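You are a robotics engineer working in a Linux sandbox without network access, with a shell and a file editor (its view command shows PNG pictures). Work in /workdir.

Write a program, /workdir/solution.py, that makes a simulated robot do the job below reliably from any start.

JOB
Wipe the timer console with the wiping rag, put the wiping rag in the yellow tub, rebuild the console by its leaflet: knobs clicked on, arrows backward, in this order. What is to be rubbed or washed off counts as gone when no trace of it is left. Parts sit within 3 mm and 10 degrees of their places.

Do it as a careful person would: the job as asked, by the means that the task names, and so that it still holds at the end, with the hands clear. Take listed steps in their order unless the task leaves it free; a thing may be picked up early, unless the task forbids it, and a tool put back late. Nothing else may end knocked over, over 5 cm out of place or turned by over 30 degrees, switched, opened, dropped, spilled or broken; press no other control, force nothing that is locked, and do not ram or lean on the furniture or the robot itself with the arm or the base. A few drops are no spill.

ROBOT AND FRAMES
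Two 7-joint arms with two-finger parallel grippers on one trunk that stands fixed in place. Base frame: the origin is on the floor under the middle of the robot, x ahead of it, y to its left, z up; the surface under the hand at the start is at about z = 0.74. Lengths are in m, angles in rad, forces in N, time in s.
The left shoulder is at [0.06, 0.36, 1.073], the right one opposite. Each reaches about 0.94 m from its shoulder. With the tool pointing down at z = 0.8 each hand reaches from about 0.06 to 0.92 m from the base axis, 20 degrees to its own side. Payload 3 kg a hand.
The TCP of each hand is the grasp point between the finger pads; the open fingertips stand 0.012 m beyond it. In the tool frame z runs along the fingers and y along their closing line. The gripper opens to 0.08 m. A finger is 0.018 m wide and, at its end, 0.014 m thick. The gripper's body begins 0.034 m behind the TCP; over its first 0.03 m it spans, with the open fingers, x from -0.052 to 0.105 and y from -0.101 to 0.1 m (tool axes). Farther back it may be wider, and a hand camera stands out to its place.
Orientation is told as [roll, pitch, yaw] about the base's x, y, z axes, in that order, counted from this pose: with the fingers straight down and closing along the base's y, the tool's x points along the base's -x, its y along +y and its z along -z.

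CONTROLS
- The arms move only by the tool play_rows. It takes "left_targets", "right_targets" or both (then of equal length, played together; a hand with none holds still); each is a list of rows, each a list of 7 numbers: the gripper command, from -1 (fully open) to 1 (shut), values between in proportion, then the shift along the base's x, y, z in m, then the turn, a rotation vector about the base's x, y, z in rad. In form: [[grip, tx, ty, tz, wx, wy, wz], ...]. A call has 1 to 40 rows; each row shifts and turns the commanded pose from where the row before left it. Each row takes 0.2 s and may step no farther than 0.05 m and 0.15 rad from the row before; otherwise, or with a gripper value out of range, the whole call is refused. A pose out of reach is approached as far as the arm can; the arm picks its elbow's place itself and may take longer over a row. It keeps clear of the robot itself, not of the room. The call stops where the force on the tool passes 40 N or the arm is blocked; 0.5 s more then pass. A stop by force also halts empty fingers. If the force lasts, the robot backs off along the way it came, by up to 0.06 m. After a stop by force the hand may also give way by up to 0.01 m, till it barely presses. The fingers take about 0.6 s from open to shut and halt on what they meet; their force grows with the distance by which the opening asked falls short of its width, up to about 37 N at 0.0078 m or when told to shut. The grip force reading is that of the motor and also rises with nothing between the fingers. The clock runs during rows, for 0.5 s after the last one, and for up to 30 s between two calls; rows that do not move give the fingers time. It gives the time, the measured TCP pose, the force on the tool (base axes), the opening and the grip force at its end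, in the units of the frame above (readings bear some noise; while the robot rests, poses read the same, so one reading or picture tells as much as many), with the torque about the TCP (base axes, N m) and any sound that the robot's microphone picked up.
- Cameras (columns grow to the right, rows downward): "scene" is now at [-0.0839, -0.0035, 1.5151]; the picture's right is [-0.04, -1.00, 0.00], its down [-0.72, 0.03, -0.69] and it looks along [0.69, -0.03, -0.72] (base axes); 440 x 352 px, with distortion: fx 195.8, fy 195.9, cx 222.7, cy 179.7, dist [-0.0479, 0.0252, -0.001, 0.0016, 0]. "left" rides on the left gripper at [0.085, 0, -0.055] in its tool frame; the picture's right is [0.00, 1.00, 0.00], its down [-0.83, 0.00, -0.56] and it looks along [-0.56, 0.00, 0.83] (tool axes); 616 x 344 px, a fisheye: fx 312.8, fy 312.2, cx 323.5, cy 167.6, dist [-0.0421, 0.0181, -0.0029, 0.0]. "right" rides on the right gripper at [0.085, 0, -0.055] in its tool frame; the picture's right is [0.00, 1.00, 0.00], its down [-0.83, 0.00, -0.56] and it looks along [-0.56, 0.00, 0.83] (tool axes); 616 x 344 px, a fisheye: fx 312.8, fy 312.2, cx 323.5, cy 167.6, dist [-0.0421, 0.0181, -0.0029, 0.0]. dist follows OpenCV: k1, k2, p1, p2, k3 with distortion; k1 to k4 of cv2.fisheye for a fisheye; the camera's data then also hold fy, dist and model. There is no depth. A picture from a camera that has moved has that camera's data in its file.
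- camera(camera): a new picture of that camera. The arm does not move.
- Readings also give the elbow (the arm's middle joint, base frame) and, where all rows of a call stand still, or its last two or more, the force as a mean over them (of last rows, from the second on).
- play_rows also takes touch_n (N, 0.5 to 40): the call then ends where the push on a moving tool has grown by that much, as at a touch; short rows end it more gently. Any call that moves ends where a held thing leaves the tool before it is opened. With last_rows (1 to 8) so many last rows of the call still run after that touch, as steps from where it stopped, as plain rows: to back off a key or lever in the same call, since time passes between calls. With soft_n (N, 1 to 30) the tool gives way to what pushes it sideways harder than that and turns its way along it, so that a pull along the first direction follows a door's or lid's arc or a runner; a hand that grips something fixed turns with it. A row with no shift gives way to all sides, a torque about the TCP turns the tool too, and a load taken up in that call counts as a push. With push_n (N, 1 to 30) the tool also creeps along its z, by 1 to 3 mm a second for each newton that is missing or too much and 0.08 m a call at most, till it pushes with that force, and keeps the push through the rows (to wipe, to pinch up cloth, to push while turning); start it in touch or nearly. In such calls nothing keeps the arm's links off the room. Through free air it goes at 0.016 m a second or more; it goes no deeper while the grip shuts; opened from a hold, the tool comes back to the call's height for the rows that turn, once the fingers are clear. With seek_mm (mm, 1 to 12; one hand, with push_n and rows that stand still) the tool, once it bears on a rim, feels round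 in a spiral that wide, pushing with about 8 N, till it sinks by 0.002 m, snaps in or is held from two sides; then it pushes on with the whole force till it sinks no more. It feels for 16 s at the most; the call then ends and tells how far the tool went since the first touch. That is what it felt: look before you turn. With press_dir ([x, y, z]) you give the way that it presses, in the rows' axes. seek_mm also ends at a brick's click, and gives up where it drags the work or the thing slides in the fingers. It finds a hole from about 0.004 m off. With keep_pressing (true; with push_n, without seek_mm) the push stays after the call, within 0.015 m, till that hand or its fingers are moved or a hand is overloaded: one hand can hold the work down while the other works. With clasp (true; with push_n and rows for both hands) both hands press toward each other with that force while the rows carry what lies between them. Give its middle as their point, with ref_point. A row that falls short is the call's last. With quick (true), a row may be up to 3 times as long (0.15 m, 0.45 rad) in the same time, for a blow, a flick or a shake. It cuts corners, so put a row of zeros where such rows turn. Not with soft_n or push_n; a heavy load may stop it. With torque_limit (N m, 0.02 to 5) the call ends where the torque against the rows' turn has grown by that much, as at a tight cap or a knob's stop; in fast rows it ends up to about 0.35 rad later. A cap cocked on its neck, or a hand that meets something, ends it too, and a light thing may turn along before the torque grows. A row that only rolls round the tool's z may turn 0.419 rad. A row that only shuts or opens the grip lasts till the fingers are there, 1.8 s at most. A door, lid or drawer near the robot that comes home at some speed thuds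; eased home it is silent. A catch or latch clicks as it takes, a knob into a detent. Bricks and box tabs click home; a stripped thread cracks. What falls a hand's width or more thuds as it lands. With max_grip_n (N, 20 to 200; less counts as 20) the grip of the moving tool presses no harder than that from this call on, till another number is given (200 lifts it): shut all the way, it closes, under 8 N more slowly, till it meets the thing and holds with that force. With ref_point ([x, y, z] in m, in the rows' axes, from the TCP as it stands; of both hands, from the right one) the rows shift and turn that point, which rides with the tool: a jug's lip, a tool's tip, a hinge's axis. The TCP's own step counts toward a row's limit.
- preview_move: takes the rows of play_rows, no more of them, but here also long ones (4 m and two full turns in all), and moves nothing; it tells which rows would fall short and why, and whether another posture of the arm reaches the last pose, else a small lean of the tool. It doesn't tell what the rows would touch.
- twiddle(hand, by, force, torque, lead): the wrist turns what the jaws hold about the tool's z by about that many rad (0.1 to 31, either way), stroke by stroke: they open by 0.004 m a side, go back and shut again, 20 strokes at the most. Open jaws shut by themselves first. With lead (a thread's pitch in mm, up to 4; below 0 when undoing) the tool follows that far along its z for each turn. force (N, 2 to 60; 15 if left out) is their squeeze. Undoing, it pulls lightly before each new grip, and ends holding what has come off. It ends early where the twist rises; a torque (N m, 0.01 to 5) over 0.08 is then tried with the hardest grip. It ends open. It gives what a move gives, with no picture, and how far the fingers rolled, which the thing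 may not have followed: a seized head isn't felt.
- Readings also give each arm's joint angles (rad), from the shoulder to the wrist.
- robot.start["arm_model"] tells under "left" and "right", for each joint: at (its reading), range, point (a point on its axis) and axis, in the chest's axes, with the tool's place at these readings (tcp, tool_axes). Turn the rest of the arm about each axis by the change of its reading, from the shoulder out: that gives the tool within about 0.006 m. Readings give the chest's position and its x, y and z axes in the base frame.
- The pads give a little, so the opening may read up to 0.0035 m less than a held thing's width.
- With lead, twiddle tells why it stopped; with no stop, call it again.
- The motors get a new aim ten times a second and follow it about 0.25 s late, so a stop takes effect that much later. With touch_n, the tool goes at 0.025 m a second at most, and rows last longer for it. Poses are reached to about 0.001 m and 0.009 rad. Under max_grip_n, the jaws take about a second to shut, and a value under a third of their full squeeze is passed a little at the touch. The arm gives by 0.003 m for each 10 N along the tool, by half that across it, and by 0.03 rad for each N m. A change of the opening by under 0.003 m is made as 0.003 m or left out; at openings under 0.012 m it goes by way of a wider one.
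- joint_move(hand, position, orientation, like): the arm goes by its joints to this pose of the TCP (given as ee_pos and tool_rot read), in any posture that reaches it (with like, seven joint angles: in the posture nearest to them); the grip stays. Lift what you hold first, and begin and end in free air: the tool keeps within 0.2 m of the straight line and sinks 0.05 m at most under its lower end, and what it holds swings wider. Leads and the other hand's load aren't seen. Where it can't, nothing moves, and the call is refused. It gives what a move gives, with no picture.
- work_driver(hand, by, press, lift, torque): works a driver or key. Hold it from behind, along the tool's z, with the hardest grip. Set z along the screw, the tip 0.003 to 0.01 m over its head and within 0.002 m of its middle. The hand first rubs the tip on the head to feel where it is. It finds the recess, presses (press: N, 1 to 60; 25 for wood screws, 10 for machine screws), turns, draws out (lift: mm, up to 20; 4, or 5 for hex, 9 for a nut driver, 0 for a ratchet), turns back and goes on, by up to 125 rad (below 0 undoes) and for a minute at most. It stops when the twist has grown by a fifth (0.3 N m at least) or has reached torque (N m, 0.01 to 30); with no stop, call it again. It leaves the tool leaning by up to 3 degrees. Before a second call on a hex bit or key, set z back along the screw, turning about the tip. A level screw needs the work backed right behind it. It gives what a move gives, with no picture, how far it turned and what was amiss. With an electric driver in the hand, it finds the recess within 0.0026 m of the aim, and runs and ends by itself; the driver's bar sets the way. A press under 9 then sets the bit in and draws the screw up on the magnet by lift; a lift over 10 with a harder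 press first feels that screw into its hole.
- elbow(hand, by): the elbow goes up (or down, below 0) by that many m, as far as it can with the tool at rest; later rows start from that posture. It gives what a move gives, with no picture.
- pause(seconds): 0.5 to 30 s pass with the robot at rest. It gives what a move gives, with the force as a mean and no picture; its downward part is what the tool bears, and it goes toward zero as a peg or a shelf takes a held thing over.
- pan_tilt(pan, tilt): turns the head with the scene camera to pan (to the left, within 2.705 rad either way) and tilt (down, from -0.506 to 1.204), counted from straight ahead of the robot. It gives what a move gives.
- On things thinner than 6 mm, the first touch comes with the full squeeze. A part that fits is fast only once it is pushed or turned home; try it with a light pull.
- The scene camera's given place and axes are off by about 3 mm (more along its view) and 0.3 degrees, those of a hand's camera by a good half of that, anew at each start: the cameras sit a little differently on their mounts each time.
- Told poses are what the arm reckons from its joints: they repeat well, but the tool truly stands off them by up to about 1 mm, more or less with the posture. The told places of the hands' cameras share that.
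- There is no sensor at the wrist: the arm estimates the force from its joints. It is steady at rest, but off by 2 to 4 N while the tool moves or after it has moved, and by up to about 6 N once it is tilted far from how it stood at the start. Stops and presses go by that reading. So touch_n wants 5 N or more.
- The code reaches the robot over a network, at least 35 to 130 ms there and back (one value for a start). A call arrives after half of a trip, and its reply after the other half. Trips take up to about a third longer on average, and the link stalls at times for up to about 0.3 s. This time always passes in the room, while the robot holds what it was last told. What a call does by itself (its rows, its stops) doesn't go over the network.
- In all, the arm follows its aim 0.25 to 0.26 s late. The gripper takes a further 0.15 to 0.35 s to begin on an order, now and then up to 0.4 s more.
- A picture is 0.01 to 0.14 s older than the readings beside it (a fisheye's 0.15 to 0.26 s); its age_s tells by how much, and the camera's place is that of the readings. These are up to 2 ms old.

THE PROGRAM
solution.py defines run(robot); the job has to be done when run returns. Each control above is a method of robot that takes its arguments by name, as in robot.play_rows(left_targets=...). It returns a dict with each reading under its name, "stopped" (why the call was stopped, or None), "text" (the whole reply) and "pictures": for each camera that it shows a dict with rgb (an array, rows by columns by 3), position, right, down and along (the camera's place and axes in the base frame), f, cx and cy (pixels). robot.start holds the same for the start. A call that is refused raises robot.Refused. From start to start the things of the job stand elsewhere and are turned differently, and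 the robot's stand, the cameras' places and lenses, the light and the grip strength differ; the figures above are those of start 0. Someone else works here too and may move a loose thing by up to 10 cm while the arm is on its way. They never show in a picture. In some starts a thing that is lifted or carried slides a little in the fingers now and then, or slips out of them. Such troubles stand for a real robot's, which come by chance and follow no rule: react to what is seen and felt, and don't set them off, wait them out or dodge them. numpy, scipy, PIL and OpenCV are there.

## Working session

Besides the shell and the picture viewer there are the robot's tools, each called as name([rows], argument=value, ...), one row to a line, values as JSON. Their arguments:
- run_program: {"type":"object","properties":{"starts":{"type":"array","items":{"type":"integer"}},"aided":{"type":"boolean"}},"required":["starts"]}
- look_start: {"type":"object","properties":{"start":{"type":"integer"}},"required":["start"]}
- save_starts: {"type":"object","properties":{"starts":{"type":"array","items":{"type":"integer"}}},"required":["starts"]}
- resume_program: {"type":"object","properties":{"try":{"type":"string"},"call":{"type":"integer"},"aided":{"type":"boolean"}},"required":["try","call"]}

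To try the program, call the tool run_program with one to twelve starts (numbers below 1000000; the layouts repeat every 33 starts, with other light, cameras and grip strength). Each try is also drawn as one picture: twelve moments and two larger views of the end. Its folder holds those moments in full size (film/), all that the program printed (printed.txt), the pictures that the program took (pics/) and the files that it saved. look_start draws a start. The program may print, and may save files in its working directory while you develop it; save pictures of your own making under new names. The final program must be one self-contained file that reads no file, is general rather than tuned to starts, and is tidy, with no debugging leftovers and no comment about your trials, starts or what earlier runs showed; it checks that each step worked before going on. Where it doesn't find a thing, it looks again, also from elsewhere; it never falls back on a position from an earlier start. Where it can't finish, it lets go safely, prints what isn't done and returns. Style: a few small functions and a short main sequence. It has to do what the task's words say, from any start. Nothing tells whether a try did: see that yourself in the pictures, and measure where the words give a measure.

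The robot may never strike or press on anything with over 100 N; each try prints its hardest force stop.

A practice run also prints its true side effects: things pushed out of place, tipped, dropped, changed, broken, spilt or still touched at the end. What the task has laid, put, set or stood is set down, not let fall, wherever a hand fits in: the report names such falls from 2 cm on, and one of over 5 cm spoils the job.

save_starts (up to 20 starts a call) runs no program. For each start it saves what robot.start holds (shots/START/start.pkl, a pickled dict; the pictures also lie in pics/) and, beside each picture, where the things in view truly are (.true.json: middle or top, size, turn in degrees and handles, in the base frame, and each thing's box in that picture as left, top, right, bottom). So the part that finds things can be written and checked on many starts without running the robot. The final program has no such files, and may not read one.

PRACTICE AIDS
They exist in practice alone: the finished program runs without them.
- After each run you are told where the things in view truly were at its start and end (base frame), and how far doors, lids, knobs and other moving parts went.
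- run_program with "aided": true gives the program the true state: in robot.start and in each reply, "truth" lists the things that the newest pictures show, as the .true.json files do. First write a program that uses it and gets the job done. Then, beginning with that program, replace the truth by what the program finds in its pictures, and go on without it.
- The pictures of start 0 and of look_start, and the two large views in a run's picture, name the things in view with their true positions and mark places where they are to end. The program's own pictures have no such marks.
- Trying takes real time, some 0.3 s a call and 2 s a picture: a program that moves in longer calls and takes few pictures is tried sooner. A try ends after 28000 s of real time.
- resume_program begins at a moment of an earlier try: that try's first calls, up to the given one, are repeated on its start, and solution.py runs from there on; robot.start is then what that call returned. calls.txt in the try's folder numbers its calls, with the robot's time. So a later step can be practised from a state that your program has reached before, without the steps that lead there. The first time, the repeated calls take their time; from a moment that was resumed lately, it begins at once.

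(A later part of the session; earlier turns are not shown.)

```bash
cd /workdir && awk '/#15[0-9] /,0' runs/015_start33/log.txt | grep -v "tub\|preview" | cut -c1-190 | awk 'NR<=16 || NR>=52' | head -70; grep -h preview runs/015_*/log.txt | cut -c1-250 | head
```

```text
#150 locate knob [0.152] [0.687, -0.551, 0.763] yaw 40 tilt 0 | err [1.4, -1.0, 0.0] yaw -1 truetilt 0
 #154 t238 r {'touch_n': 8} [0.6871, -0.551, 0.7722] F [-0.8, 0.2, -0.7] w 0.044 
#155 GRIP right knob [0.687, -0.551, 0.7722] yaw 130 pitch -0 roll -0 w 0.0118 slant -0
#157 console [0.399] [0.59, -0.302, 0.793] yaw -90 tilt 0 | err [-0.2, -2.6, 0.9] yaw 0 truetilt 0
#157 in_hand knob [0.083] moved [-0.7, -1.4, -0.4] [0.598, -0.341, 0.873] yaw -90 tilt 0 | err [0.2, -2.4, 0.1] yaw -0 truetilt 0
#157 aim green [0.5951, -0.3402, 0.8214] yaw 0 pitch -0 roll 0
 #159 t248 r {'touch_n': 8} [0.595, -0.3403, 0.8297] F [-2.0, 0.0, -1.0] w 0.0118 TOUCH
 #160 t254 r {'push_n': 10, 'seek_mm': 4} [0.5947, -0.3415, 0.8228] F [-1.5, 0.7, 0.0] w 0.0118 it sank and bears again, or is held from two sides the right tool went since the first touch: 
 #161 t257 r {'push_n': 30} [0.5959, -0.3413, 0.8198] F [-10.2, -0.9, 29.7] w 0.0118  heard: snap
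#165 console [0.33] [0.59, -0.302, 0.792] yaw -90 tilt 0 | err [-0.2, -1.4, 0.2] yaw -0 truetilt 0
#165 seated knob green True [0.33, 0.164] [0.596, -0.342, 0.812] yaw -90 tilt 0 | err [-0.2, -1.4, 0.2] yaw -0 truetilt 0
#168 locate knob [0.004, 0.003, 0.015, 0.017] None
#171 locate knob [0.049, 0.052] [0.603, -0.205, 0.809] yaw 4 tilt 61 | err [7.0, 136.2, -2.7] yaw 94 truetilt 0
#174 locate knob [] None
#177 locate knob [0.092, 0.092] [0.4, -0.102, 0.76] yaw -153 tilt 42 | err [10.0, -6.7, 9.4] yaw -119 truetilt 122
#180 locate knob [0.052, 0.077] [0.39, -0.096, 0.75] yaw 145 tilt 121 | err [-0.3, -1.4, -1.4] yaw 179 truetilt 122
#307 locate knob [-0.004, -0.001, 0.007, 0.01] None
#310 locate knob [0.05, 0.077] [0.39, -0.094, 0.747] yaw 145 tilt 121 | err [0.2, 0.7, -3.7] yaw 179 truetilt 122
#313 locate knob [0.034, 0.047, -0.004, -0.001] None
#316 locate knob [0.049, 0.073] [0.391, -0.094, 0.747] yaw 142 tilt 121 | err [0.7, 1.5, -3.5] yaw 176 truetilt 122
#319 locate knob [0.033, 0.043, -0.003, -0.001] None
#322 locate knob [0.046, 0.074] [0.39, -0.094, 0.748] yaw 150 tilt 121 | err [-0.0, 0.7, -2.8] yaw -176 truetilt 122
#325 locate knob [0.033, 0.044, 0.0, -0.001] None
#328 locate knob [0.039, 0.048, -0.004, 0.0] None
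#332 locate knob [-0.001, 0.012, 0.009, 0.015] None
#335 locate knob [-0.013, 0.001, -0.006, -0.003] None
#339 locate knob [0.032, 0.024, 0.018, 0.031] None
#343 locate knob [0.016, 0.011, 0.008, 0.015] None
#346 locate knob [0.003, 0.008, 0.001, 0.008] None
mount: no loose knob is to be seen
#357 survey True [0.59, -0.302, 0.792] yaw -90 tilt 0 | err [-0.4, -1.1, 0.0] yaw 0 truetilt 0 {'red': [[0.6, -0.43]], 'green': [[0.6, -0.34]], 'blue': [[0.6, -0.26]], 'knob': [[0.39, -0.1],
#361 locate knob [0.052, 0.083] [0.392, -0.096, 0.749] yaw -32 tilt 122 | err [1.8, -1.0, -1.8] yaw 2 truetilt 122
#365 locate knob [0.031, 0.053] [0.393, -0.096, 0.747] yaw -39 tilt 115 | err [3.5, -1.1, -3.5] yaw -5 truetilt 122
 #369 t656 l {'touch_n': 8} [0.3991, -0.0996, 0.7553] F [-0.1, -0.4, 0.9] w 0.048 
#370 GRIP left knob [0.399, -0.0996, 0.7554] yaw -32 pitch -20 roll 0 w 0.0313 slant 95
#370 aim blue None
 #374 t666 l {'touch_n': 6} [0.3984, -0.1093, 0.7542] F [-0.7, 2.5, 1.5] w 0.0313 TOUCH
#377 SET DOWN [0.3984, -0.1092, 0.8045] yaw -105 pitch 45 roll -0 tilt 50
#380 locate knob [0.146] [0.392, -0.123, 0.751] yaw 68 tilt 0 | err [0.6, 1.3, 0.0] yaw 1 truetilt 0
#384 locate knob [0.141] [0.391, -0.126, 0.751] yaw 66 tilt 0 | err [0.2, -2.2, 0.0] yaw -1 truetilt 0
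 #389 t687 r {'touch_n': 8} [0.391, -0.1259, 0.76] F [-2.3, 0.2, 1.1] w 0.0443 
#390 GRIP right knob [0.3909, -0.126, 0.7601] yaw -24 pitch 0 roll -0 w 0.0118 slant 0
#392 console [0.352] [0.591, -0.3, 0.792] yaw -90 tilt 0 | err [0.9, 0.5, 0.5] yaw -0 truetilt 0
#392 in_hand knob [0.062] moved [-1.6, -1.2, 1.4] [0.595, -0.255, 0.87] yaw -90 tilt 0 | err [-0.9, 0.0, -1.1] yaw -0 truetilt 1
#392 aim blue [0.5986, -0.2567, 0.8229] yaw 180 pitch 0 roll -0
 #394 t699 r {'touch_n': 8} [0.5987, -0.257, 0.8308] F [-2.1, 0.7, 0.5] w 0.0118 TOUCH
 #395 t703 r {'push_n': 10, 'seek_mm': 4} [0.596, -0.2559, 0.8226] F [-2.5, 0.4, -0.2] w 0.0118 it sank and bears again, or is held from two sides the right tool went since the first touch: 
 #396 t705 r {'push_n': 30} [0.5975, -0.2561, 0.8196] F [-11.0, -2.6, 29.8] w 0.0118  heard: snap
#400 console [0.296] [0.592, -0.3, 0.792] yaw -90 tilt 0 | err [0.7, 0.0, 0.5] yaw -0 truetilt 0
#400 seated knob blue True [0.296, 0.154] [0.598, -0.255, 0.812] yaw -90 tilt 0 | err [0.7, 0.0, 0.5] yaw -0 truetilt 0
calls 400 pictures 106 lowest elbow 1.0629 cpu 145
```

```bash
cd /workdir && sed -n '/#9[0-9] /,/#125 /p' runs/015_start50/log.txt | cut -c1-200; echo; sed -n '/#15[0-9] /,$p' runs/015_start65/log.txt | grep -v "tub\|console" | cut -c1-200
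```

```text
 #90 t142 r {} [0.7483, -0.2937, 0.8224] F [1.4, -0.7, 0.4] w 0.0436  stops so far: 1, the hardest at 40 N
 #91 t143 r {} [0.7473, -0.2934, 0.8012] F [0.7, -1.5, -0.5] w 0.0436  stops so far: 1, the hardest at 40 N
 #92 t146 r {'touch_n': 8} [0.7472, -0.2935, 0.7719] F [0.5, -1.0, -1.6] w 0.0436  stops so far: 1, the hardest at 40 N
 #93 t147 r {} [0.7472, -0.2935, 0.7718] F [0.6, -1.1, -1.7] w 0.0115  stops so far: 1, the hardest at 40 N
#93 GRIP right knob [0.7472, -0.2935, 0.7718] yaw 82 pitch 0 roll 0 w 0.0115 slant 0
 #94 t152 r {} [0.4655, -0.07, 0.8796] F [0.7, -1.2, -0.4] w 0.0115  stops so far: 1, the hardest at 40 N
#95 console [0.36] [0.519, -0.183, 0.79] yaw 112 tilt 0 | err [0.2, 0.5, -2.2] yaw -1 truetilt 0
#95 in_hand knob [0.053] moved [-4.6, -0.4, 4.2] [0.461, -0.071, 0.866] yaw 112 tilt 0 | err [-3.9, -1.4, -4.6] yaw -1 truetilt 0
#95 aim red [0.4703, -0.0679, 0.823] yaw -158 pitch -0 roll 0
 #96 t153 r {} [0.47, -0.0672, 0.8464] F [-0.5, -1.4, -0.5] w 0.0115  stops so far: 1, the hardest at 40 N
 #97 t155 r {'touch_n': 8} [0.4699, -0.068, 0.8266] F [1.4, -0.3, 0.7] w 0.0115 TOUCH stops so far: 1, the hardest at 40 N
 #98 t157 r {'push_n': 30} [0.4714, -0.0671, 0.8249] F [-2.8, -4.4, 30.2] w 0.0115  stops so far: 1, the hardest at 40 N
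 #99 t158 r {'touch_n': 5} [0.4707, -0.068, 0.8252] F [0.3, -0.4, 2.3] w 0.0115 TOUCH stops so far: 1, the hardest at 40 N
 #100 t160 r {'push_n': 30} [0.4709, -0.0678, 0.8251] F [-5.2, -6.1, 28.9] w 0.0115  stops so far: 1, the hardest at 40 N
 #101 t163 r {} [0.4716, -0.0678, 0.8251] F [0.5, -1.8, -0.2] w 0.0295  stops so far: 1, the hardest at 40 N
 #102 t164 r {} [0.4702, -0.068, 0.865] F [0.8, -0.7, -1.8] w 0.0295  stops so far: 1, the hardest at 40 N
 #103 t166 r {} [0.47, -0.0681, 0.8649] F [1.3, -1.0, -1.6] w 0.0799  stops so far: 1, the hardest at 40 N
#104 console [0.323] [0.519, -0.183, 0.79] yaw 112 tilt 0 | err [-0.6, 0.2, -2.2] yaw 0 truetilt 0
#104 seated knob red False [0.323, 0.035] [0.466, -0.069, 0.81] yaw 112 tilt 0 | err [-12.7, 0.5, -8.2] yaw 8 truetilt 28
 #106 t171 r {} [0.4573, -0.0357, 0.8789] F [0.7, -3.8, 0.3] w 0.0799  stops so far: 1, the hardest at 40 N
#107 console [0.241] [0.521, -0.184, 0.791] yaw 112 tilt 0 | err [1.1, -0.8, -1.4] yaw 0 truetilt 0
#107 seated knob red False [0.241, 0.065] [0.468, -0.071, 0.811] yaw 112 tilt 0 | err [-11.2, -0.6, -7.4] yaw 8 truetilt 28
 #109 t175 r {} [0.4651, -0.074, 0.8892] F [-0.2, -0.4, -0.6] w 0.0799  stops so far: 1, the hardest at 40 N
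#110 console [0.334] [0.521, -0.184, 0.789] yaw 112 tilt 0 | err [0.7, -0.7, -2.6] yaw 0 truetilt 0
#110 seated knob red False [0.334, 0.026] [0.468, -0.07, 0.809] yaw 112 tilt 0 | err [-11.3, -0.4, -8.6] yaw 8 truetilt 28
mount: the knob does not sit right
 #111 t178 r {} [0.4736, -0.2258, 1.1202] F [0.9, -1.1, -1.0] w 0.0799  stops so far: 1, the hardest at 40 N
 #113 t180 r {} [0.6994, -0.4467, 1.1206] F [0.6, -1.3, 0.2] w 0.0799  stops so far: 1, the hardest at 40 N
 #115 t184 r {} [0.6819, -0.1708, 1.1198] F [-0.2, -0.5, -0.6] w 0.0799  stops so far: 1, the hardest at 40 N
 #117 t188 r {} [0.3306, -0.4786, 1.1002] F [0.0, -0.8, -0.2] w 0.0799  stops so far: 1, the hardest at 40 N
 #118 t190 l {} [0.6779, 0.2324, 1.1189] F [1.5, -1.5, 0.1] w 0.0799  stops so far: 1, the hardest at 40 N
 #120 t192 l {} [0.5122, 0.3157, 1.1214] F [1.2, -0.5, 0.6] w 0.0799  stops so far: 1, the hardest at 40 N
#121 tub [0.2, 0.048, 0.165, 0.166, 0.221] [0.597 0.224]
#121 survey True [0.52, -0.183, 0.792] yaw 112 tilt 0 | err [-0.3, -0.4, 0.0] yaw 0 truetilt 0 {'red': [[0.47, -0.07]], 'green': [[0.5, -0.15]], 'blue': [[0.53, -0.23]], 'knob': [[0.7, -0.12], [0.79, 
 #122 t196 l {} [0.3295, 0.4798, 1.0995] F [0.8, -0.5, -0.4] w 0.0799  stops so far: 1, the hardest at 40 N
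 #124 t200 r {} [0.6999, -0.1201, 0.846] F [0.3, -0.7, 0.2] w 0.0799  stops so far: 1, the hardest at 40 N
#125 locate knob [0.161] [0.704, -0.127, 0.763] yaw 176 tilt 0 | err [1.0, -1.2, 0.0] yaw 1 truetilt 0

#150 locate knob [0.023, 0.037] None
#153 locate knob [0.058, 0.079] [0.549, -0.224, 0.804] yaw -28 tilt 108 | err [-47.4, 14.3, -7.8] yaw 62 truetilt 0
#156 locate knob [0.048, 0.051] [0.55, -0.304, 0.804] yaw -160 tilt 79 | err [-46.4, 19.1, -8.1] yaw -70 truetilt 0
#160 locate knob [] None
#163 locate knob [0.069, 0.105] [0.547, -0.32, 0.806] yaw -26 tilt 72 | err [-48.8, 3.4, -6.3] yaw 64 truetilt 0
#166 locate knob [0.069, 0.075] [0.668, -0.306, 0.766] yaw -135 tilt 59 | err [72.1, 16.7, -46.2] yaw -45 truetilt 0
mount: no arm gets there
#177 survey True [0.591, -0.199, 0.792] yaw -90 tilt 0 | err [1.4, -0.9, 0.0] yaw 0 truetilt 0 {'red': [[0.6, -0.32]], 'green': [[0.6, -0.24]], 'blue': [[0.6, -0.15]], 'knob': [[0.4, -0.09], [0.34, -0
#180 locate knob [0.037, 0.055] [0.401, -0.091, 0.754] yaw -138 tilt 89 | err [0.2, 0.7, -1.9] yaw 179 truetilt 90
#183 locate knob [0.001, 0.007, -0.018, -0.005] None
#186 locate knob [0.028, 0.055] [0.401, -0.092, 0.754] yaw 44 tilt 90 | err [0.0, -0.1, -2.2] yaw 1 truetilt 90
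#189 locate knob [-0.002, 0.008, -0.017, -0.009] None
#192 locate knob [0.039, 0.058] [0.404, -0.096, 0.754] yaw 43 tilt 92 | err [2.6, -4.3, -2.2] yaw -0 truetilt 90
#195 locate knob [0.022, 0.091] [0.4, -0.091, 0.754] yaw 46 tilt 101 | err [-0.7, 0.5, -1.7] yaw 3 truetilt 90
 #200 t303 l {'touch_n': 8} [0.4061, -0.0947, 0.7554] F [0.0, 1.8, 0.4] w 0.0478 
#201 GRIP left knob [0.4062, -0.0948, 0.7554] yaw -29 pitch -10 roll -0 w 0.0306 slant 92
#201 aim blue None
 #205 t312 l {'touch_n': 6} [0.3973, -0.1039, 0.7546] F [0.4, -0.6, -0.6] w 0.0306 TOUCH
#208 SET DOWN [0.3977, -0.1037, 0.8044] yaw -105 pitch 45 roll -0 tilt 47
#211 locate knob [0.139] [0.394, -0.109, 0.751] yaw -6 tilt 0 | err [1.1, 0.8, 0.0] yaw 1 truetilt 0
#214 locate knob [0.109] [0.394, -0.112, 0.745] yaw -7 tilt 0 | err [1.0, -2.2, -5.6] yaw -0 truetilt 0
 #219 t327 l {'touch_n': 8} [0.3946, -0.1117, 0.7549] F [0.7, 0.6, 0.7] w 0.0436 
mount: the jaws missed the knob
#234 survey True [0.591, -0.199, 0.792] yaw -90 tilt 0 | err [1.1, -1.2, 0.0] yaw -0 truetilt 0 {'red': [[0.6, -0.32]], 'green': [[0.6, -0.24]], 'blue': [[0.6, -0.15]], 'knob': [[0.39, -0.11], [0.96, 
#237 locate knob [0.161] [0.397, -0.11, 0.751] yaw -7 tilt 0 | err [1.5, -0.5, 0.0] yaw -0 truetilt 0
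#240 locate knob [0.142] [0.396, -0.108, 0.751] yaw -8 tilt 0 | err [0.7, 2.1, 0.0] yaw -1 truetilt 0
 #244 t364 r {'touch_n': 8} [0.3961, -0.1073, 0.7607] F [-1.0, 0.0, -0.7] w 0.0438 
#245 GRIP right knob [0.3961, -0.1074, 0.7607] yaw 82 pitch -0 roll 0 w 0.0116 slant -0
#247 in_hand knob [0.085] moved [0.4, -0.9, -0.2] [0.597, -0.156, 0.872] yaw -90 tilt 0 | err [1.9, -0.8, 0.2] yaw 0 truetilt 0
#247 aim blue [0.5972, -0.1529, 0.8213] yaw 0 pitch -0 roll 0
 #249 t372 r {'touch_n': 8} [0.5977, -0.1535, 0.8309] F [-0.9, 1.9, -0.2] w 0.0116 TOUCH
 #250 t378 r {'push_n': 10, 'seek_mm': 4} [0.597, -0.1553, 0.8233] F [-2.4, 1.2, 1.3] w 0.0116 it sank and bears again, or is held from two sides the right tool went since the first touch: [-0.0013, -
 #251 t380 r {'push_n': 30} [0.5973, -0.1548, 0.8215] F [-10.0, -1.7, 29.8] w 0.0116  heard: snap
#255 seated knob blue True [0.332, 0.165] [0.596, -0.155, 0.813] yaw -90 tilt 0 | err [1.4, 0.3, 0.9] yaw -0 truetilt 0
calls 255 pictures 59 lowest elbow 1.0931 cpu 47
```

```bash
cd /workdir && ls && ls src dev runs && wc -l src/*.py && cat src/10_base.py src/20_view.py src/30_shapes.py
```

```text
build.sh
dev
pics
runs
shots
solution.py
src
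start0
tools
v
dev:
base.py
e2.py
e3.py
e4.py
e5.py
e6.py
e7.py
ed.py
hook.py
kp.pkl
lib.py
parts_only.py
sc.pkl
show.py
t1.py
t10.py
t2.py
t3.py
t4.py
t5.py
t6.py
t7.py
t8.py
t9.py

runs:
002_start1
004_start0
005_start0
006_start0
007_start0
008_start0
009_start0
010_start0
011_start33
012_start38
012_start39
012_start50
012_start54
012_start58
012_start62
012_start64
012_start66
013_start44
014_start44
015_start33
015_start50
015_start62
015_start65

src:
10_base.py
20_view.py
30_shapes.py
40_heights.py
50_scene.py
60_arm.py
70_bench.py
80_wipe.py
85_parts.py
90_run.py
   84 src/10_base.py
   76 src/20_view.py
  158 src/30_shapes.py
   82 src/40_heights.py
  218 src/50_scene.py
  166 src/60_arm.py
   64 src/70_bench.py
  132 src/80_wipe.py
  188 src/85_parts.py
   45 src/90_run.py
 1213 total
"""Wipe the timer console, put the rag in the tub, then fit the three dials and the three knobs.

Poses are 4 x 4 matrices in the base frame. The frame of a part or of the console has z up
and y toward its back, which is where the arrows have to point.
"""
import itertools

import cv2
import numpy as np
from scipy.spatial.transform import Rotation

TABLE, BOARD, FACE = 0.740, 0.752, 0.792        # heights of the table, the board, the console's face
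BOSSES = {"red": (0.125, 0.006), "green": (0.040, 0.006), "blue": (-0.045, 0.006)}
NAMES = {"rag": "rag", "knob": "knob", **{colour: colour + " dial" for colour in BOSSES}}
NOZZLE = (0.198, 0.006)
OPEN_END = (-0.214, -0.088, 0.045)              # the console's flat, dusty end: x from, x to, half width
DOWN = np.diag([-1.0, 1.0, -1.0])               # the tool's axes with the fingers straight down
UP = np.array([0.0, 0.0, 1.0])
RANDOM = np.random.default_rng(0)


class Failed(Exception):
    """A step that cannot be finished."""


# ---------------------------------------------------------------- geometry

def pose(position, axes=np.eye(3)):
    """Poses from positions and axes, of any leading shape."""
    position = np.asarray(position, float)
    out = np.zeros(np.broadcast_shapes(position.shape[:-1], axes.shape[:-2]) + (4, 4))
    out[..., :3, :3], out[..., :3, 3], out[..., 3, 3] = axes, position, 1
    return out


def turn(vector):
    vector = np.asarray(vector, float)
    return Rotation.from_rotvec(vector.reshape(-1, 3)).as_matrix().reshape(vector.shape + (3,))


def yawed(angle):
    return turn(np.multiply.outer(angle, UP))


def raised(poses, by):
    return pose(poses[..., :3, 3] + np.multiply.outer(by, UP), poses[..., :3, :3])


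def place(poses, points):
    """Points given in the frames of poses, in the frame that the poses are given in."""
    return np.asarray(points) @ np.swapaxes(poses[..., :3, :3], -1, -2) + poses[..., None, :3, 3]


def angle(a, b):
    return np.arccos(np.clip(np.sum(a * b, -1), -1, 1))


def between(a, b):
    """The least rotations that take the directions a to b."""
    return turn(np.cross(a, b) / np.sinc(angle(a, b) / np.pi)[..., None])


def wrap(a):
    return (a + np.pi) % (2 * np.pi) - np.pi


def lattice(*axes):
    return np.array(list(itertools.product(*axes)))


def circle(radius, count=48):
    a = np.linspace(0, 2 * np.pi, count, endpoint=False)
    return radius * np.stack([np.cos(a), np.sin(a)], 1)


def rectangle(x, y):
    return np.array([[x, -y], [x, y], [-x, y], [-x, -y]])


def at_height(points, z):
    points = np.asarray(points, float)
    return np.concatenate([points, np.broadcast_to(z, points.shape[:-1])[..., None]], -1)


# ---------------------------------------------------------------- pictures

TINTS = {"red": (-25, 13, 0.38, 1), "wood": (22, 37, 0.3, 0.62), "yellow": (38, 62, 0.45, 1),
         "green": (105, 160, 0.28, 1), "teal": (170, 200, 0.35, 1), "rag": (203, 220, 0.33, 0.64),
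         "blue": (214, 234, 0.53, 1), "grey": (-30, 330, 0, 0.13)}      # hue from, to; saturation from, to


def blur(image, sigma):
    return cv2.GaussianBlur(image, (0, 0), sigma)


def sample(image, pixels):
    """The image's values at pixels (column, row) of any leading shape."""
    flat = np.asarray(pixels, np.float32).reshape(-1, 2)
    padded = np.zeros((len(flat) // 1024 + 1, 1024, 2), np.float32)
    padded.reshape(-1, 2)[:len(flat)] = flat
    values = cv2.remap(image, padded, None, cv2.INTER_LINEAR, borderMode=cv2.BORDER_REPLICATE)
    return values.reshape(-1, *image.shape[2:])[:len(flat)].reshape(pixels.shape[:-1] + image.shape[2:])


def balanced(rgb):
    """The picture with its colour cast taken out, judged by its bright, nearly grey pixels."""
    image = rgb.astype(np.float32) / 255
    for tolerance in (0.3, 0.15):
        top, bottom = image.max(2), image.min(2)
        grey = (bottom > (1 - tolerance) * top) & (top > 0.2) & (rgb.max(2) < 250)
        if grey.any():
            cast = np.median(image[grey] / image[grey].mean(1, keepdims=True), 0)
            image = image / cast
    return image


class View:
    """A picture of a hand's fisheye camera, with the tool's pose and opening at that moment."""

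    def __init__(self, picture, tool, opening):
        self.eye, self.tool = np.array(picture["position"], float), tool
        self.axes = Rotation.from_matrix(np.stack([picture[k] for k in ("right", "down", "along")], 1)).as_matrix()
        self.focal = np.float32([picture["f"], picture["fy"]])
        self.centre = np.float32([picture["cx"], picture["cy"]])
        self.lens = np.float32(picture["dist"])
        self.image = balanced(picture["rgb"])
        r, g, b = np.moveaxis(self.image, 2, 0)
        top, bottom = self.image.max(2), self.image.min(2)
        level = blur(top, 5 / max(self.eye[2] - BOARD, 0.14)) + 0.05
        self.layers = {"red": (r - g) / level, "green": (g - r) / level, "blue": (b - r) / level,
                       "yellow": (2 * g - r - b) / level, "light": (r + g) / 2 / level,
                       "white": (1.5 * bottom - 0.5 * top) / level}
        hue, saturation, _ = np.moveaxis(cv2.cvtColor(blur(self.image, 0.7), cv2.COLOR_RGB2HSV), 2, 0)
        self.tints = {name: np.float32(((hue - low) % 360 <= high - low) & (pale <= saturation) & (saturation <= deep)
                                       & (top > 0.07)) for name, (low, high, pale, deep) in TINTS.items()}
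        self.free = np.pad(np.ones(np.subtract(top.shape, 6), np.float32), 3)
        self.fingers = np.zeros_like(self.free)
        for side in (-1, 1):
            joints = [(0.013, 0, 0.015), (-0.008, 0, 0.018), (-0.03, 0.012, 0.03), (-0.045, 0.012, 0.06)]
            for ends in zip(joints, joints[1:]):
                box = [(x, side * (opening / 2 + y), z) for z, *ys in ends for y in ys for x in (-0.011, 0.011)]
                cv2.fillConvexPoly(self.fingers, cv2.convexHull(np.int32(self.project(place(tool, box)))), 1)

    def pixels(self, local):
        x, y, z = np.moveaxis(np.asarray(local, np.float32), -1, 0)
        radius = np.sqrt(x * x + y * y) + np.float32(1e-9)
        theta = np.arctan2(radius, z)
        square, k = theta * theta, self.lens
        scale = theta / radius * (1 + square * (k[0] + square * (k[1] + square * (k[2] + square * k[3]))))
        return np.stack([x * scale * self.focal[0] + self.centre[0], y * scale * self.focal[1] + self.centre[1]], -1)

    def project(self, points):
        return self.pixels((points - self.eye) @ self.axes)

    def shows(self, points):
        """1 for points that are within the picture and not behind a finger."""
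        ahead = (points - self.eye) @ self.axes[:, 2] > 0.4 * np.linalg.norm(points - self.eye, axis=-1)
        return ahead * sample(self.free * (1 - self.fingers), self.project(points))


# ---------------------------------------------------------------- shapes, and fitting them to pictures

def outline(corners, frame, layer, step=0.0025, weight=1.0):
    """Samples along a flat outline, rows of point, inward direction, normal and weight.

    The inner side of an anticlockwise outline is the one that is stronger in the layer.
    """
    corners = np.asarray(corners, float)
    sides = np.roll(corners, -1, 0) - corners
    ends = np.cumsum(np.linalg.norm(sides, axis=1))
    count = round(ends[-1] / step)
    along = (np.arange(count) + 0.5) * ends[-1] / count
    side = np.searchsorted(ends, along)
    tangent = sides[side] / np.linalg.norm(sides[side], axis=1, keepdims=True)
    points = corners[side] + sides[side] - tangent * (ends[side] - along)[:, None]
    inward = at_height(tangent[:, ::-1] * [-1, 1], 0) @ frame[:3, :3].T
    return layer, np.c_[place(frame, at_height(points, 0)), inward, np.tile([*frame[:3, 2], weight], (count, 1))]


def wall(radius, low, high, layer, count):
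    """Samples along both edges of a cylinder's wall."""
    out = at_height(circle(1, count), 0)
    return layer, np.concatenate([np.c_[radius * out + z * UP, np.tile(way * UP, (count, 1)), out, np.ones(count)]
                                  for z, way in ((low, 1), (high, -1))])


def level(z, flipped=False):
    return pose([0, 0, z], DOWN if flipped else np.eye(3))


class Shape:
    """A thing's edges. least is the score from which it counts as seen; solid tells which points are inside it."""

    def __init__(self, outlines, least, solid=None, body=np.zeros((0, 3))):
        self.layers = np.concatenate([[layer] * len(rows) for layer, rows in outlines])
        rows = np.concatenate([rows for _, rows in outlines])
        self.points, self.inward, self.normals, self.weights = rows[:, :3], rows[:, 3:6], rows[:, 6:9], rows[:, 9]
        self.least, self.solid, self.body, self.base = least, solid, body, body * [0.7, 0.7, 1]

    def visible(self, view, poses):
        sight = np.einsum("kji,kj->ki", poses[:, :3, :3], view.eye - poses[:, :3, 3])[:, None] - self.points
        sight /= np.linalg.norm(sight, axis=-1, keepdims=True)
        weight = self.weights * np.clip(np.sum(sight * self.normals, -1) / 0.3, 0, 1)
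        if self.solid:
            start = self.points + 0.0006 * self.inward + 0.0005 * self.normals
            for distance in (0.001, 0.003, 0.006, 0.009, 0.013, 0.018):
                weight *= ~self.solid(*np.moveaxis(start + distance * sight, -1, 0))
        return weight / self.weights.sum() * view.shows(place(poses, self.points))

    def match(self, view, poses, trials, spread):
        """How well the picture steps across the edges, for the trials that belong to each of the poses."""
        weight = self.visible(view, poses)
        reach = spread / view.focal[0] * np.linalg.norm(place(poses[0], self.points) - view.eye, axis=1, keepdims=True)
        local = (np.linalg.inv(pose(view.eye, view.axes)) @ trials).astype(np.float32)
        total = 0
        for layer in set(self.layers):
            use = (self.layers == layer) & weight.any(0)
            image = blur(view.layers[layer], 0.5 * spread)
            inner, outer = (sample(image, view.pixels(place(local, np.float32(self.points + way * reach * self.inward)[use])))
                            for way in (1, -1))
            step = np.maximum(inner - outer, 0)
            total = total + np.einsum("ktn,kn->kt", step / (step + 0.2) - 0.12, weight[:, use])
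        return total


def fit(shape, view, poses, shift, twist, stages, axes=np.eye(3), penalty=None):
    """The best of the poses after a local search, and its score.

    shift and twist are the search's first spreads along and about the axes. Each stage
    gives the pixels across which an edge is compared, the poses kept and the rounds of search.
    """
    def rate(trials):
        return shape.match(view, poses, trials, spread) - (penalty(trials) if penalty else 0)

    def moved(start, steps):
        return pose(start[..., :3, 3] + steps[..., :3], turn(steps[..., 3:]) @ start[..., :3, :3])

    poses, spread = np.reshape(poses, (-1, 4, 4)), stages[0][0]
    first = np.kron(np.eye(2), axes) * np.r_[np.broadcast_to(shift, 3), np.broadcast_to(twist, 3)]
    first = first @ first.T + 1e-14 * np.eye(6)
    nudges = np.r_[np.zeros((1, 3)), at_height(circle(1.2, 6), 0)] * np.sqrt(first.diagonal()[:3])
    trials = pose(poses[:, None, :3, 3] + nudges, poses[:, None, :3, :3])
    poses, cover = trials[np.arange(len(poses)), rate(trials).argmax(1)], np.tile(first, (len(poses), 1, 1))
    for spread, keep, rounds in stages:
        best = np.argsort(-rate(poses[:, None])[:, 0])[:keep]
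        poses, cover = poses[best], cover[best] + 0.01 * first
        for _ in range(rounds):
            steps = RANDOM.normal(size=(len(poses), 100, 6)) @ np.swapaxes(np.linalg.cholesky(cover), 1, 2)
            steps *= np.linspace(0.3, 1.2, 100)[:, None]
            elite = np.take_along_axis(steps, np.argsort(-rate(moved(poses[:, None], steps)))[:, :10, None], 1)
            cover = 0.5 * cover + np.swapaxes(elite, 1, 2) @ elite / 10
            poses = moved(poses, elite.mean(1))
    scores = rate(poses[:, None])[:, 0]
    return poses[scores.argmax()], scores.max()


def d_shape(radius, flat):
    return np.minimum(circle(radius), [1, flat])


def dial_shape(colour):
    """A ring of 54 by 9 mm round its middle, with a flat in the hole and a white mark, both at the back."""
    faces = [outline(edge, level(z, z < 0), colour, 0.004) for z in (0.0045, -0.0045)
             for edge in (circle(0.027), d_shape(0.0105, 0.007)[::-1])]
    mark = outline([(0, 0.0175), (-0.0047, 0.025), (0.0047, 0.025)], level(0.0045), colour, 0.002, 2)
    return Shape([*faces, mark, wall(0.027, -0.0045, 0.0045, colour, 36)], 0.08,
                 lambda x, y, z: (abs(z) < 0.0045) & (abs(np.hypot(x, y) - 0.019) < 0.008),
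                 np.concatenate([at_height(circle(0.027, 16), z) for z in (-0.0045, 0.0045)]))


def knob_shape():
    """A disc of 32 mm with a hole below and a fin of 12 by 30 mm above, which bears the arrow."""
    half, long, foot, top = 0.0056, 0.0148, -0.0055, 0.011
    edges = [outline(circle(0.016), level(foot), "white"), outline(circle(0.016), level(-top, True), "white"),
             outline(circle(0.0033)[::-1], level(-top, True), "white", 0.002), wall(0.016, -top, foot, "white", 32),
             outline(rectangle(half, long), level(top), "white"),
             outline([(0.004, 0.0003), (-0.004, 0.0003), (0, 0.0134)], level(top), "white", 0.002, 1.5)]
    for quarter, (out, wide) in enumerate([(long, half), (half, long)] * 2):
        frame = pose([0, 0, 0], yawed(quarter * np.pi / 2)) @ pose([0, -out, (foot + top) / 2], turn([np.pi / 2, 0, 0]))
        edges.append(outline(rectangle(wide, (top - foot) / 2), frame, "white", 0.003))
    return Shape(edges, 0.05, lambda x, y, z: (abs(z) < top) & np.where(z < foot, np.hypot(x, y) < 0.016,
                                                                  (abs(x) < half) & (abs(y) < long)),
                 np.concatenate([at_height(circle(0.016, 12), -top), at_height(circle(0.016, 12), foot),
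                                 at_height(rectangle(half, long), top)]))


def console_shape(dials=()):
    """The console's face, with its light rim, its gold line and the bosses, or the dials that are on them."""
    edges = [outline(rectangle(0.224, 0.054)[::-1], level(0), "light", 0.008),
             outline(rectangle(0.21975, 0.04975), level(0), "light", 0.008),
             outline(rectangle(0.21825, 0.04825)[::-1], level(0), "light", 0.008)]
    edges += [outline((circle(0.027) if colour in dials else d_shape(0.01, 0.0065)) + spot, level(0.009), colour, 0.003, 2)
              for colour, spot in BOSSES.items()]
    return Shape(edges, 0.1)


def tub_shape():
    """The tub's silhouette: its rim where a wall is seen from inside, else that wall's foot."""
    edges = [outline(rectangle(0.084, 0.089), level(z), "yellow", 0.008) for z in (0, -0.055)]
    for (_, rows), way in zip(edges, (1, -1)):
        rows[:, 6:9] = way * 4 * rows[:, 3:6]
    return Shape(edges, 0.12)


def attitudes(tilts, spins, headings):
    return Rotation.from_euler("ZYZ", lattice(np.arange(0, 360, 360 / headings), tilts, spins), degrees=True).as_matrix()


STANDING = np.concatenate([attitudes([0], [0], 36), attitudes([18, 34], range(0, 360, 15), 10)])
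LYING = np.concatenate([attitudes([92], [90, 270], 36), attitudes([122], [0, 180], 36), attitudes([180], [0], 36),
                        attitudes([70, 105, 155], range(0, 360, 45), 12)])
LEAFLET_SLOPE = np.radians(54)
SHAPES = {"knob": knob_shape(), **{colour: dial_shape(colour) for colour in BOSSES},
          "tub": tub_shape(),
          "leaflet": Shape([outline(rectangle(0.21, 0.16) + [0, 0.16], pose([0, 0, 0], turn([LEAFLET_SLOPE, 0, 0])),
                                    "white", 0.008)], 0.03)}
```

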